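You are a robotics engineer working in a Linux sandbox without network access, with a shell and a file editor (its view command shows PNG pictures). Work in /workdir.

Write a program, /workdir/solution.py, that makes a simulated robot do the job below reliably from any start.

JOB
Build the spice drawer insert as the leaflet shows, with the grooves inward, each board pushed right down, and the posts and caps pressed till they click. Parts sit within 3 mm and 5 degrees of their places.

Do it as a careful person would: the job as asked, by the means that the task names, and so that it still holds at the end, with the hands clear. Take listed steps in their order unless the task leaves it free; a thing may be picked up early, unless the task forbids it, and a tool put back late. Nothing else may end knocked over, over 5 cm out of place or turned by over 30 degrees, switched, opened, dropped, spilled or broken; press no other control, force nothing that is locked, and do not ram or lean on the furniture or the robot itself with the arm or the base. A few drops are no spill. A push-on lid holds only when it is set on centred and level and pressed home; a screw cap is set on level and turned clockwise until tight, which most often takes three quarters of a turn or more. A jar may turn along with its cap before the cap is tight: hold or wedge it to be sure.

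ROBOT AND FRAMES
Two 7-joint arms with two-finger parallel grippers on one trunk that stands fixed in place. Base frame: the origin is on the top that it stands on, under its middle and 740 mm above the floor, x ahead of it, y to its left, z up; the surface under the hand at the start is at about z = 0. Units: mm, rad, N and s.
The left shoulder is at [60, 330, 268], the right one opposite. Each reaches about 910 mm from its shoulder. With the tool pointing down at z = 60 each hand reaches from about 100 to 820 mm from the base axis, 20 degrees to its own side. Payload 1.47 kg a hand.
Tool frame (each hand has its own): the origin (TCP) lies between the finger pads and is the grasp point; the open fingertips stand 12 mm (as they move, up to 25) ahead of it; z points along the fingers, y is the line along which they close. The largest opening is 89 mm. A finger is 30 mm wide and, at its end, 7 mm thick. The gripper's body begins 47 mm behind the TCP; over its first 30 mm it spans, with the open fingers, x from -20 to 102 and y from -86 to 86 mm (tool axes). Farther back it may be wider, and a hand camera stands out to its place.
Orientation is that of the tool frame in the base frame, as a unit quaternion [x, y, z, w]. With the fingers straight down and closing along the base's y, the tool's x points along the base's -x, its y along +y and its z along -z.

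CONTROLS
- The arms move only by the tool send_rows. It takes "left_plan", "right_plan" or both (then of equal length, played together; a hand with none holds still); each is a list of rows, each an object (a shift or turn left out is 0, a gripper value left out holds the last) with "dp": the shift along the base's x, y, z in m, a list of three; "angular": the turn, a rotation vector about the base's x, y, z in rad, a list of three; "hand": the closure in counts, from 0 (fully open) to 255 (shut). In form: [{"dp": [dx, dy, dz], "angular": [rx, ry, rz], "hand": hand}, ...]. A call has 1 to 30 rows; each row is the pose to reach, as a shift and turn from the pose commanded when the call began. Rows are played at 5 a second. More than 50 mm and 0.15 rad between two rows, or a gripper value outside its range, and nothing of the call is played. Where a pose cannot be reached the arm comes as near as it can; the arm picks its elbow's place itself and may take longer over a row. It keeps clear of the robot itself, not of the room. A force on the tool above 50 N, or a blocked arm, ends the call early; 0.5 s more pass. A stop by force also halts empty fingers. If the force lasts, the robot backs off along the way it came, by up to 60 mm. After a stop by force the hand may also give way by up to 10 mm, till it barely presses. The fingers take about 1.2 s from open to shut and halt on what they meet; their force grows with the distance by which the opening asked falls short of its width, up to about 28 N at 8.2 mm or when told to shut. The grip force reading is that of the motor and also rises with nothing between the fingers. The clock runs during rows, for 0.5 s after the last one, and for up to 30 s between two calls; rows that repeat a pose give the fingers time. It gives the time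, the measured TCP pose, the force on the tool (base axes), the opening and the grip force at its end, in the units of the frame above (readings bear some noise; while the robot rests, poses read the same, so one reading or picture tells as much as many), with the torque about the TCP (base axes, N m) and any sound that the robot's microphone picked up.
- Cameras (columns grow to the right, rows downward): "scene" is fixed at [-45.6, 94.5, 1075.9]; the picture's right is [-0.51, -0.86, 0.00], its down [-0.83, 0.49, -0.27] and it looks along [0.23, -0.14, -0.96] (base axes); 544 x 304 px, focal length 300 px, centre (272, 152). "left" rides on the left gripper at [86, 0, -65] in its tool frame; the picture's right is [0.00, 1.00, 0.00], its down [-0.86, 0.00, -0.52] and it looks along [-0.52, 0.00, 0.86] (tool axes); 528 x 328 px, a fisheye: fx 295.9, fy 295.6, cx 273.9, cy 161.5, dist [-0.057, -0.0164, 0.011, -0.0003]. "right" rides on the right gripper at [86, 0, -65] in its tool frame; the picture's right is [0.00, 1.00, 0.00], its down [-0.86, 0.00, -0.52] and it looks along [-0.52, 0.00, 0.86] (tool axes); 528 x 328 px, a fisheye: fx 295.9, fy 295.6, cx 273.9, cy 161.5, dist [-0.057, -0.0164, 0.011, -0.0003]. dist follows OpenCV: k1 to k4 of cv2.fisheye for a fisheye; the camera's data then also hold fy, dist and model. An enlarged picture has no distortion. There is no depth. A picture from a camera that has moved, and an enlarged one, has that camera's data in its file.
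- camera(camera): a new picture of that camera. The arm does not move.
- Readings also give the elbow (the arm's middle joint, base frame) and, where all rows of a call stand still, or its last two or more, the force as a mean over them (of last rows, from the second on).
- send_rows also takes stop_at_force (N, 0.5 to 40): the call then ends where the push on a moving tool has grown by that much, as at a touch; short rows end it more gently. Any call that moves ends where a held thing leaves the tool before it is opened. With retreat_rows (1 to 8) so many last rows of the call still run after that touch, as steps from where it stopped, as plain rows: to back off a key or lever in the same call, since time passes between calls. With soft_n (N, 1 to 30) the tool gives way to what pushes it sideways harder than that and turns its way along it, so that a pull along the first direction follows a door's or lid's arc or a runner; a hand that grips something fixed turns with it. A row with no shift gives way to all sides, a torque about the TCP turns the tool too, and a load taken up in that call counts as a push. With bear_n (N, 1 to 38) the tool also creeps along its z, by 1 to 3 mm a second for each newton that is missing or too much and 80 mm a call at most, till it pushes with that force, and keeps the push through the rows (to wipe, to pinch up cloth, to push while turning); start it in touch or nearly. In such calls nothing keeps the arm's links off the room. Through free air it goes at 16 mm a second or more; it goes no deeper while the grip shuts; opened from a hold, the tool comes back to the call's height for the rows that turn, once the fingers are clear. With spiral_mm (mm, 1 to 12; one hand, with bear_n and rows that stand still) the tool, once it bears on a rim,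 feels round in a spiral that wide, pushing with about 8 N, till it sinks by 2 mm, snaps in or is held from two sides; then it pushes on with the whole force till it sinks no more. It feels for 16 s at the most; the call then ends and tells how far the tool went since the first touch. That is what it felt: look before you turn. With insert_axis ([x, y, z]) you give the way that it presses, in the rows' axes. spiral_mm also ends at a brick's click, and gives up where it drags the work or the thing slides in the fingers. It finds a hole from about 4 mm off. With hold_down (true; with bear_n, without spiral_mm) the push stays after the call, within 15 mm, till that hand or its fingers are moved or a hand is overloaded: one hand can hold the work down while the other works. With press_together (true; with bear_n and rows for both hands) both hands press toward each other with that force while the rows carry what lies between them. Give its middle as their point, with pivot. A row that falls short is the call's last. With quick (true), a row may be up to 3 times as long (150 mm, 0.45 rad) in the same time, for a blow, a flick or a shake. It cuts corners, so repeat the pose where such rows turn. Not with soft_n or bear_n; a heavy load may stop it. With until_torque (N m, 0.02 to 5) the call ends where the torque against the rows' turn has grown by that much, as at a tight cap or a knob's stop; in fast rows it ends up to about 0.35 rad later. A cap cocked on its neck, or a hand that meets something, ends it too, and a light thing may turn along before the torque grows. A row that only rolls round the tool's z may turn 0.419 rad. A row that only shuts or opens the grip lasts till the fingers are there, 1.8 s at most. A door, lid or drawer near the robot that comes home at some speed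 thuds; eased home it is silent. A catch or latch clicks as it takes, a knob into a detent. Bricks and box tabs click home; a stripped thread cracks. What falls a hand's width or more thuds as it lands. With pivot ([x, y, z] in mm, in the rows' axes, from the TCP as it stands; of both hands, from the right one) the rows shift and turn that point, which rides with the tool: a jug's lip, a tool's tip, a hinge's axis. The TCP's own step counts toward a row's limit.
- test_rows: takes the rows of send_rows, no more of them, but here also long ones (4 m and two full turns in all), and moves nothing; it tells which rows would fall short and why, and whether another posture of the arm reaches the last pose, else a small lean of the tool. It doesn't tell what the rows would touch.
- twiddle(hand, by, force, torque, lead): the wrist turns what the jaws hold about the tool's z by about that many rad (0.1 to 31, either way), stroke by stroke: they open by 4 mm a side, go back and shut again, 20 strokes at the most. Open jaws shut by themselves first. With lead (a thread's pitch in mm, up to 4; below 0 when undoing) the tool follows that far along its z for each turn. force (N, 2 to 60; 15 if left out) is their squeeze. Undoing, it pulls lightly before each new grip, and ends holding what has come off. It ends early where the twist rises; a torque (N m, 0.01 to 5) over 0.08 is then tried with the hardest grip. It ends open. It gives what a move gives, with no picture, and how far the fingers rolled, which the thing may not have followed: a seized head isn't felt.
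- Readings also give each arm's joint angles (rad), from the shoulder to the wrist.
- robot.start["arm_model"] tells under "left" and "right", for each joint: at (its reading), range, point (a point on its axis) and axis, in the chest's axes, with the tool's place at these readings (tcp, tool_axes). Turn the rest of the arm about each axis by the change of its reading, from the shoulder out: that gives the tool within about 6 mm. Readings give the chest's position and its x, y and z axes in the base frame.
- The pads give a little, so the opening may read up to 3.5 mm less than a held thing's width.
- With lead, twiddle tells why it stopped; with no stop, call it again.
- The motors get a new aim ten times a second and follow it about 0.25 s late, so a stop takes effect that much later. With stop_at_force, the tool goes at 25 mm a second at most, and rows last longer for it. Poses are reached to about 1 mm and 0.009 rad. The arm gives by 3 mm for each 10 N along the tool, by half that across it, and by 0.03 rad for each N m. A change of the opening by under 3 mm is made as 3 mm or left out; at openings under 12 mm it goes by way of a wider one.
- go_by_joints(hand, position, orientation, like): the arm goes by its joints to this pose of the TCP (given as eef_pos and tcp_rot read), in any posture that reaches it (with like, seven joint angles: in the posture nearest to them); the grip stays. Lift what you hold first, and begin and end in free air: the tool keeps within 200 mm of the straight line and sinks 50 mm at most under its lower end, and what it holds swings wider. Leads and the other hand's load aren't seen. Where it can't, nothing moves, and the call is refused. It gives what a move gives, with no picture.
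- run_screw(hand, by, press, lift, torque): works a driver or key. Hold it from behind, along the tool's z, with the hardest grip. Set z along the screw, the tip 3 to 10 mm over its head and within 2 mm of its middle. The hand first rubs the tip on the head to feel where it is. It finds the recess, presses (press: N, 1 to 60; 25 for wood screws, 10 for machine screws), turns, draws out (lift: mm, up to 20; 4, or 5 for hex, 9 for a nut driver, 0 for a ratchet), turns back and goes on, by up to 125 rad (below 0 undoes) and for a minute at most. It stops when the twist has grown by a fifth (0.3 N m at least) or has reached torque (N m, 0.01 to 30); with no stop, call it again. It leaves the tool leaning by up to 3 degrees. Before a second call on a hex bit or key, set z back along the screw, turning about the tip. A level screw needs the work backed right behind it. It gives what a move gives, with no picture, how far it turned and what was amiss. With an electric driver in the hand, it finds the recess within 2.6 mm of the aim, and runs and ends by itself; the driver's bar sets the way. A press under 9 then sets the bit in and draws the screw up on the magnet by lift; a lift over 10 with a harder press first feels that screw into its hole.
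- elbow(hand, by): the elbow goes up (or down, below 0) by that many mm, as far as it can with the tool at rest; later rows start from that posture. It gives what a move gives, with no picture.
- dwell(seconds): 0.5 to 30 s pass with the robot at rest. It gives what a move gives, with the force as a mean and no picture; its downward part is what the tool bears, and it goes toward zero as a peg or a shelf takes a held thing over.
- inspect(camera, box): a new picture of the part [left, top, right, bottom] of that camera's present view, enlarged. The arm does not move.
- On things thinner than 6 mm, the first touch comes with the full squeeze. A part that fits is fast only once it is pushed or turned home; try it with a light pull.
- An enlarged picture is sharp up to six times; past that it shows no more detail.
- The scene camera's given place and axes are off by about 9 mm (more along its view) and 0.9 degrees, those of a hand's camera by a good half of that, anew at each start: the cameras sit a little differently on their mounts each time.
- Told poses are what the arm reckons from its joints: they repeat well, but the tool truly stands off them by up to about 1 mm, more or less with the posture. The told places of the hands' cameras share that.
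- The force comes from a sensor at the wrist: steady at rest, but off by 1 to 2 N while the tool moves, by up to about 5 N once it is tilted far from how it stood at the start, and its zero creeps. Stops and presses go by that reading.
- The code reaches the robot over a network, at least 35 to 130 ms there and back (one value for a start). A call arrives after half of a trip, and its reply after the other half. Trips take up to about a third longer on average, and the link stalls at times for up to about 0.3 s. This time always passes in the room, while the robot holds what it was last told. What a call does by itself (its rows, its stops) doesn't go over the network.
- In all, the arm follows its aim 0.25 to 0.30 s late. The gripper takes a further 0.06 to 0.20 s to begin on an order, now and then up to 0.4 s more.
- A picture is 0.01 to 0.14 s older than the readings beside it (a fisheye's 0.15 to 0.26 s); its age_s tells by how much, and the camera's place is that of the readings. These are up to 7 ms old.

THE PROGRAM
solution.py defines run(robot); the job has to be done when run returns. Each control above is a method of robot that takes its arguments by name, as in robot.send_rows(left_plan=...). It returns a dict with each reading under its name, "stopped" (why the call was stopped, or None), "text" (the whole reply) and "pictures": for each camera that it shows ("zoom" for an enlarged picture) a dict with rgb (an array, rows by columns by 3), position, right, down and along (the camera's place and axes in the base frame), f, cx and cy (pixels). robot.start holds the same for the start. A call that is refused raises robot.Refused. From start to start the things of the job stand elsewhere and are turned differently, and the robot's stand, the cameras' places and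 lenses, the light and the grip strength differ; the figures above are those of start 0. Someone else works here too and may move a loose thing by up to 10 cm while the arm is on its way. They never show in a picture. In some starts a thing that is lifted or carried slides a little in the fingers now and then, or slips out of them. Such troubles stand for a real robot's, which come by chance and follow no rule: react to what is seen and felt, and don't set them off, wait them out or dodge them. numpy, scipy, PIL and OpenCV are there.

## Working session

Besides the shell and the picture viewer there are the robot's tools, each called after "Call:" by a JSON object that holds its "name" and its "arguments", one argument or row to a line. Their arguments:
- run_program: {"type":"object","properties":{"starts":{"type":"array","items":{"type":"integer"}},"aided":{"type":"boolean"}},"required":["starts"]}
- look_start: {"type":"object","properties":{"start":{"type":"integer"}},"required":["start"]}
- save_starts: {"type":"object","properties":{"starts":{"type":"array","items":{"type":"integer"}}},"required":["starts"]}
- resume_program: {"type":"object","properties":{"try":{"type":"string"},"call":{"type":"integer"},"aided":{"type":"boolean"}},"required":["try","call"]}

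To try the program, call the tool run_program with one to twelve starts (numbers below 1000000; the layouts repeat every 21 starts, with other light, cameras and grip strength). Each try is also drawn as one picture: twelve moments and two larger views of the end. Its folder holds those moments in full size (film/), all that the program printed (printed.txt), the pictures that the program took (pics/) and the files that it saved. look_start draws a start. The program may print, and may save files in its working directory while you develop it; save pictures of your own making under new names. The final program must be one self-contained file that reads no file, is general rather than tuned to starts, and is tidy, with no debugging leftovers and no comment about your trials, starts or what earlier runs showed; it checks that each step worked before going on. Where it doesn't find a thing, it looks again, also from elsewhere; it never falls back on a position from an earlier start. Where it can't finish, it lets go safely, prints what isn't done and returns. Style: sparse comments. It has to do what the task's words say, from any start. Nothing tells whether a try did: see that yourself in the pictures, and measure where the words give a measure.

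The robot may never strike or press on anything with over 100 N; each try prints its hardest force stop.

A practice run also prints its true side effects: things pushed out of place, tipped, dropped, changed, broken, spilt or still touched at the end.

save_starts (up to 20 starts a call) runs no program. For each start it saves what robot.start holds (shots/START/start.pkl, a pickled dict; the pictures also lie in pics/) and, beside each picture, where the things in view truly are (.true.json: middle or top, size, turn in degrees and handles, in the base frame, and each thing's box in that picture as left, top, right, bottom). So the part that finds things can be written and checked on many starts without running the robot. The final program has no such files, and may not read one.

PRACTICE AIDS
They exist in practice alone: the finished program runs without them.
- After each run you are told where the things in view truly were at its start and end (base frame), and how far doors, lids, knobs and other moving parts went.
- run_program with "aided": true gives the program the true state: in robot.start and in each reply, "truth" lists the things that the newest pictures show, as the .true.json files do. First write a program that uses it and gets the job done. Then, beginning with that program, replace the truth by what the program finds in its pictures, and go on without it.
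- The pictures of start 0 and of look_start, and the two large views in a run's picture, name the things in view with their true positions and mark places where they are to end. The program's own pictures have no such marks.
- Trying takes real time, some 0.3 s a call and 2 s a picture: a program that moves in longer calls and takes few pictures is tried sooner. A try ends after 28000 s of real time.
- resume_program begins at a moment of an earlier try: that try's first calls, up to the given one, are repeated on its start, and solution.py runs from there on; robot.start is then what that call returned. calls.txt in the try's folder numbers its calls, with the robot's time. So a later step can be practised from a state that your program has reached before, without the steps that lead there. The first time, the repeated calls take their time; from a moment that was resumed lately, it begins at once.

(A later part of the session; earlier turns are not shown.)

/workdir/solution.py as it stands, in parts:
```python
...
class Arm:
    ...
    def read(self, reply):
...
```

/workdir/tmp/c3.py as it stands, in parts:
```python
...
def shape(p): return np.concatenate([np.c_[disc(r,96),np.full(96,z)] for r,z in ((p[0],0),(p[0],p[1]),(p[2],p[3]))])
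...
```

View /workdir/runs/078_start113/film.png

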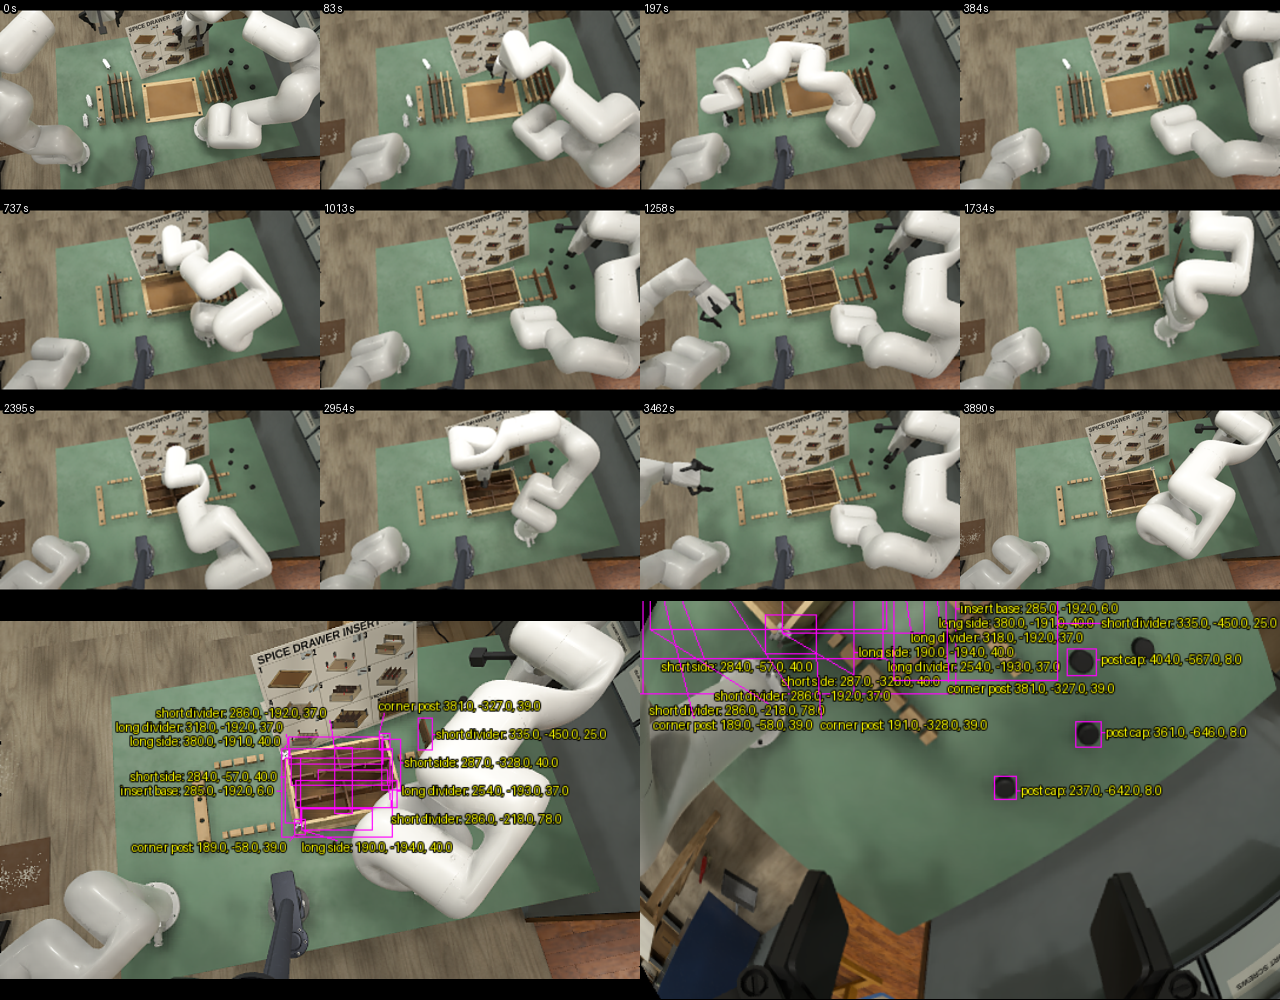

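View /workdir/runs/078_start99/film.png

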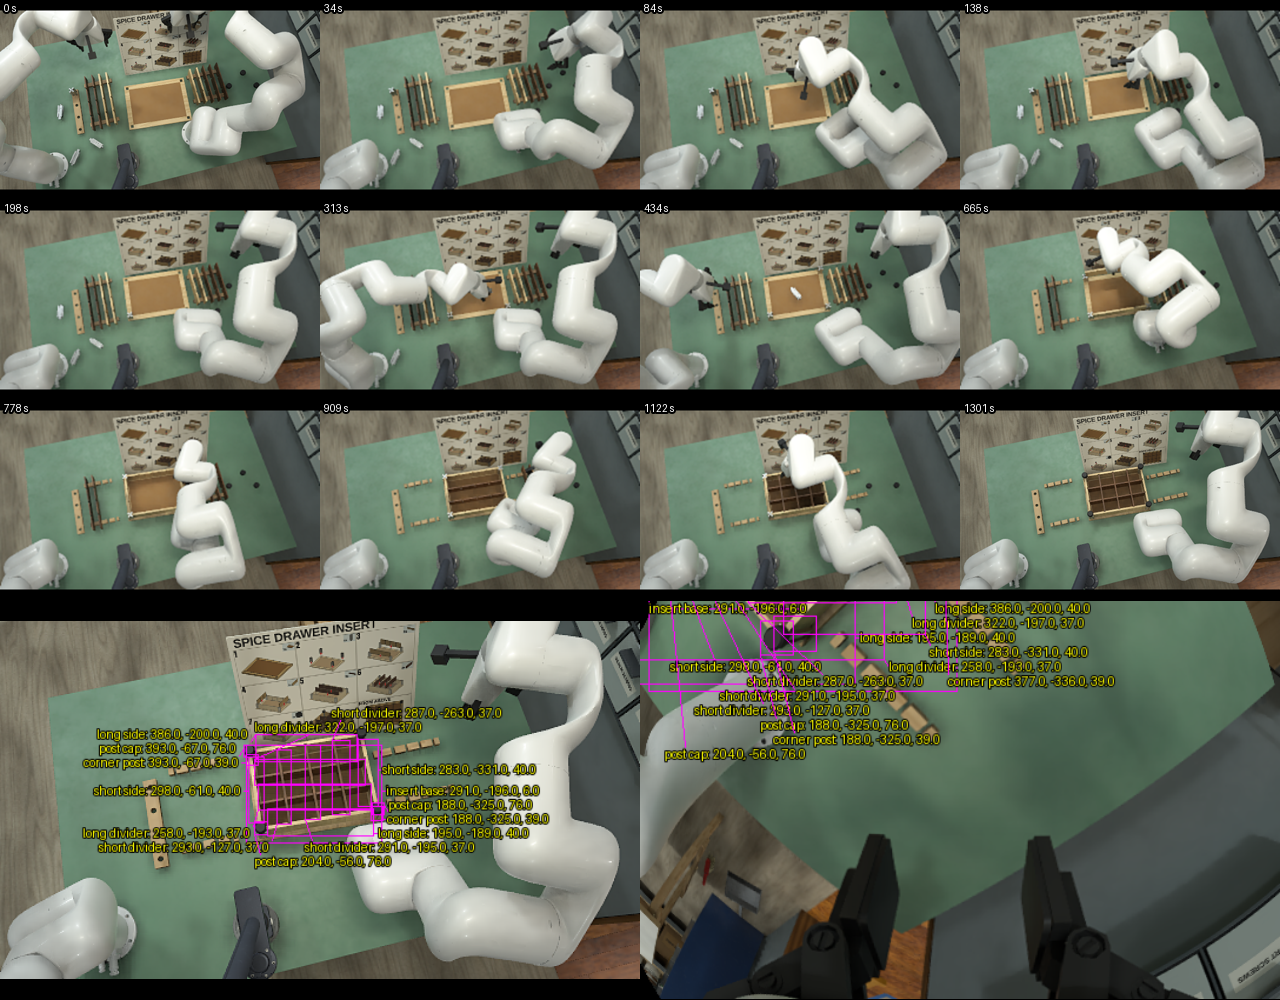

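```bash
cd /workdir && awk '$2>880 && $2<1030 {printf "%s:%s:%s ", $1,$2,substr($4,1,4)}' runs/078_start113/calls.txt | fold -w 220; echo; ls runs/078_start113/pics | grep png | sort -n | awk -F_ '$1>700 && $1<900' | tr '\n' ' '; python - <<'EOF'
import cv2,glob,numpy as np
ims=[]
for s in (94,95,96,97,99,100,101,102,103,105,106,113):
    f=sorted(glob.glob(f'/workdir/runs/078_start{s}/film/11_*'))[0]; im=cv2.imread(f); H,W=im.shape[:2]
    c=cv2.resize(im[int(.17*H):int(.68*H),int(.40*W):int(.69*W)],(380,380),interpolation=cv2.INTER_CUBIC)
    cv2.putText(c,str(s),(5,28),0,1,(0,255,255),2); ims.append(c)
print(im.shape)
cv2.imwrite('/workdir/tmp/ends.png',np.vstack([np.hstack(ims[k:k+4]) for k in (0,4,8)]))
EOF
```

```text
722:882.8:send 723:886.6:send 724:887.4:send 725:888.2:send 726:889.0:send 727:889.8:send 728:890.6:send 729:891.4:send 730:892.2:send 731:893.9:send 732:895.5:send 733:895.6:test 734:895.7:test 735:898.2:send 736:899.0:
send 737:901.5:send 738:902.2:send 739:903.1:send 740:903.9:send 741:904.7:send 742:905.5:send 743:906.3:send 744:907.5:send 745:909.1:send 746:909.2:test 747:909.3:test 748:909.3:test 749:912.3:send 750:913.3:dwel 751:9
13.4:came 752:913.5:test 753:915.3:send 754:916.5:send 755:918.9:send 756:920.3:send 757:921.7:send 758:921.8:test 759:921.8:test 760:925.4:send 761:926.5:dwel 762:926.5:came 763:927.5:send 764:929.3:send 765:930.4:dwel 
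766:930.4:came 767:930.7:test 768:931.7:send 769:933.1:send 770:934.1:send 771:935.1:send 772:936.1:send 773:937.1:send 774:938.1:send 775:939.3:send 776:940.3:send 777:941.3:send 778:942.3:send 779:943.3:send 780:944.3:
send 781:945.3:send 782:946.3:send 783:947.3:send 784:952.0:send 785:956.5:send 786:957.4:send 787:958.2:send 788:959.0:send 789:959.8:send 790:961.2:send 791:962.8:send 792:962.9:test 793:965.5:send 794:969.3:go_b 795:9
69.3:test 796:969.4:test 797:969.5:test 798:972.9:send 799:974.0:dwel 800:974.1:came 801:974.2:test 802:976.0:send 803:977.0:send 804:979.6:send 805:981.0:send 806:982.4:send 807:982.5:test 808:982.6:test 809:985.9:send 
810:987.0:dwel 811:987.0:came 812:988.0:send 813:989.8:send 814:990.8:dwel 815:990.9:came 816:991.1:test 817:992.1:send 818:993.5:send 819:994.5:send 820:995.7:send 821:997.7:send 822:997.8:test 823:1000.8:send 824:1000.
8:test 825:1003.7:send 826:1004.9:elbo 827:1005.9:dwel 828:1006.0:came 829:1006.1:test 830:1008.7:send 831:1009.8:dwel 832:1009.8:came 833:1009.9:test 834:1012.7:send 835:1012.8:test 836:1015.4:send 837:1016.4:dwel 838:1
016.5:came 839:1016.5:test 840:1019.1:send 841:1020.2:dwel 842:1020.2:came 843:1020.3:test 844:1024.5:send 845:1025.5:dwel 846:1025.6:came 847:1025.7:test 848:1027.7:send 849:1028.7:dwel 850:1028.8:came 851:1028.8:test 
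705_right.png 709_right.png 740_right.png 751_right.png 755_right.png 803_right.png 814_right.png 818_right.png 853_right.png 864_right.png 868_right.png 881_left.png 885_left.png 892_right.png 896_right.png (400, 640, 3)
```

View /workdir/tmp/ends.png

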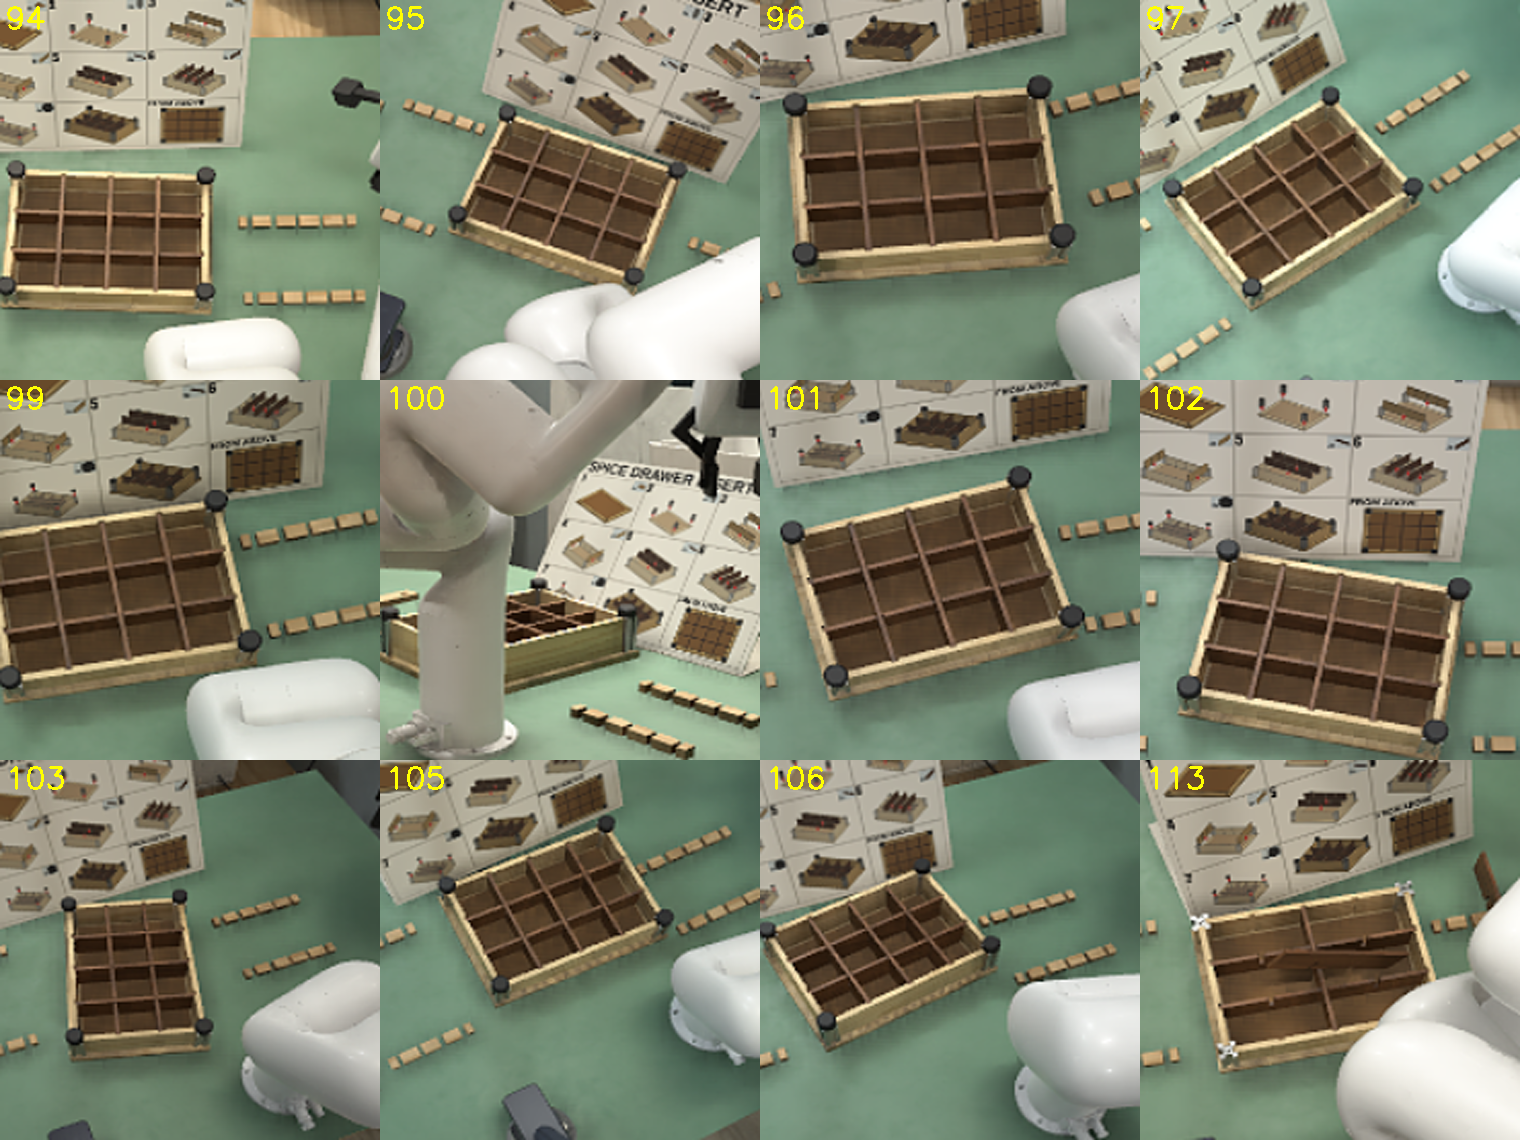

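```bash
cd /workdir && cmp solution.py runs/078_start100/solution.py && echo "same file as tested"; grep -nE "open\(|pickle|truth|import os|time\." solution.py | head; python - <<'EOF'
import ast,cv2,glob,numpy as np
t=ast.parse(open('/workdir/solution.py').read())
for f in ast.walk(t):
    if isinstance(f,ast.FunctionDef):
        st={n.id for n in ast.walk(f) if isinstance(n,ast.Name) and isinstance(n.ctx,ast.Store)}
        ld={n.id for n in ast.walk(f) if isinstance(n,ast.Name) and isinstance(n.ctx,ast.Load)}
        if st-ld-{'_'}: print('unused',f.name,st-ld-{'_'})
fs=sorted(glob.glob('/workdir/runs/078_start100/pics/*_right.png'),key=lambda f:int(f.split('/')[-1].split('_')[0]))[-6:]
print([f.split('/')[-1] for f in fs])
ims=[cv2.imread(f) for f in fs]
cv2.imwrite('/workdir/tmp/e100.png',np.vstack([np.hstack(ims[:3]),np.hstack(ims[3:])]))
EOF
```

```text
same file as tested
unused spot_racks {'window'}
['921_right.png', '935_right.png', '939_right.png', '977_right.png', '991_right.png', '995_right.png']
```

View /workdir/runs/078_start100/film.png

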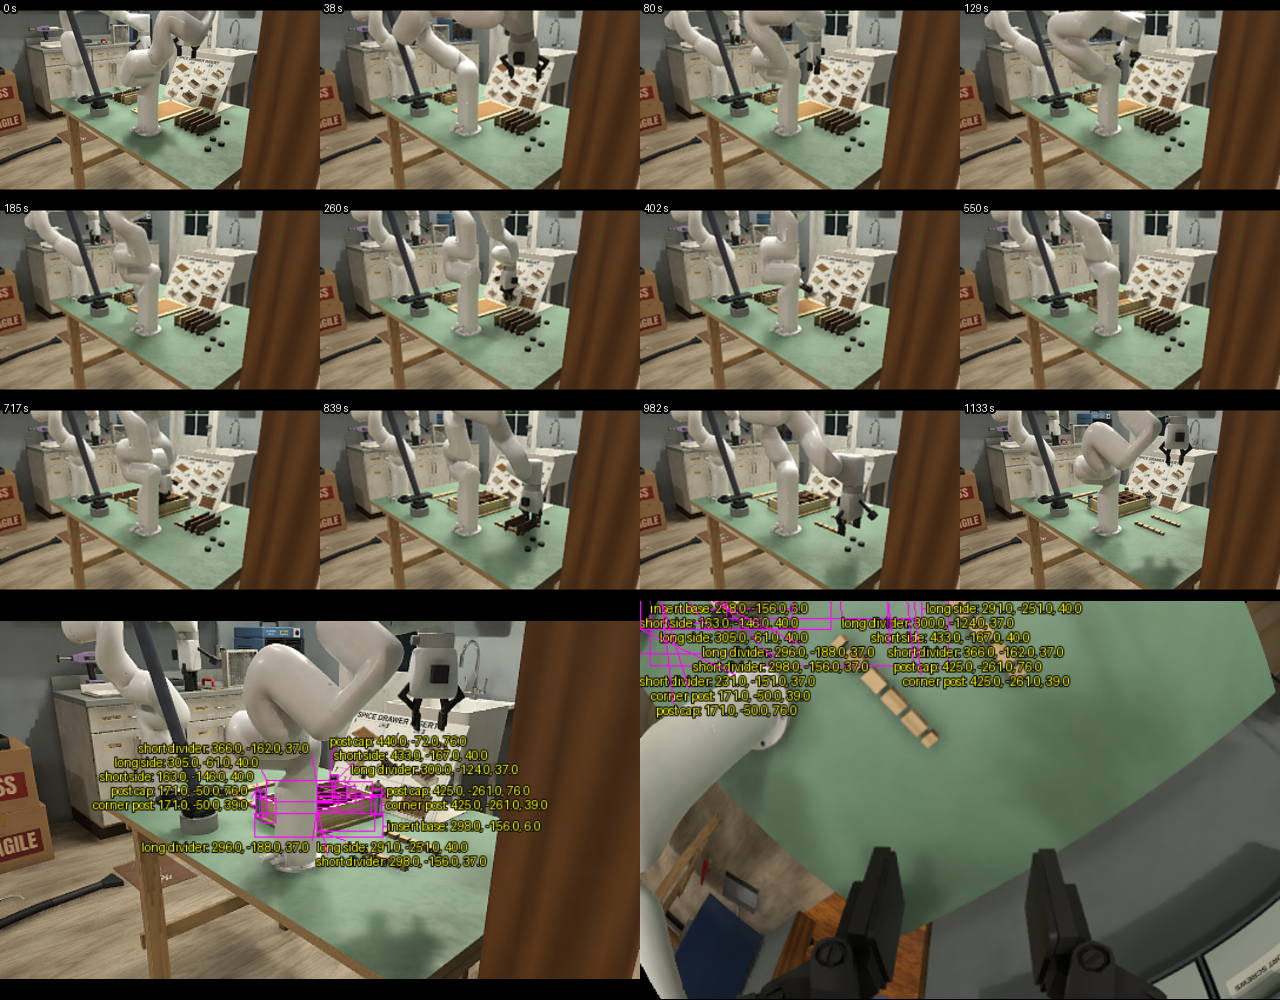

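View /workdir/tmp/e100.png

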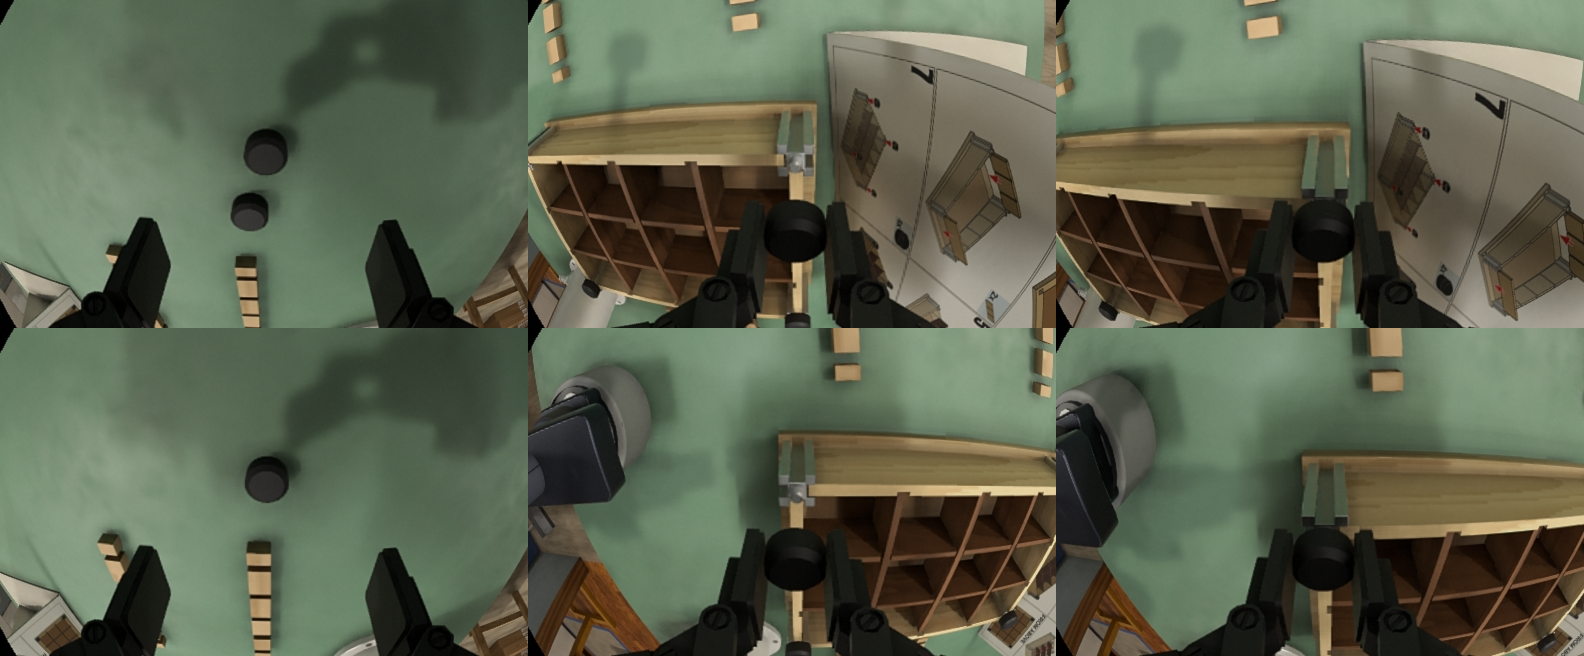

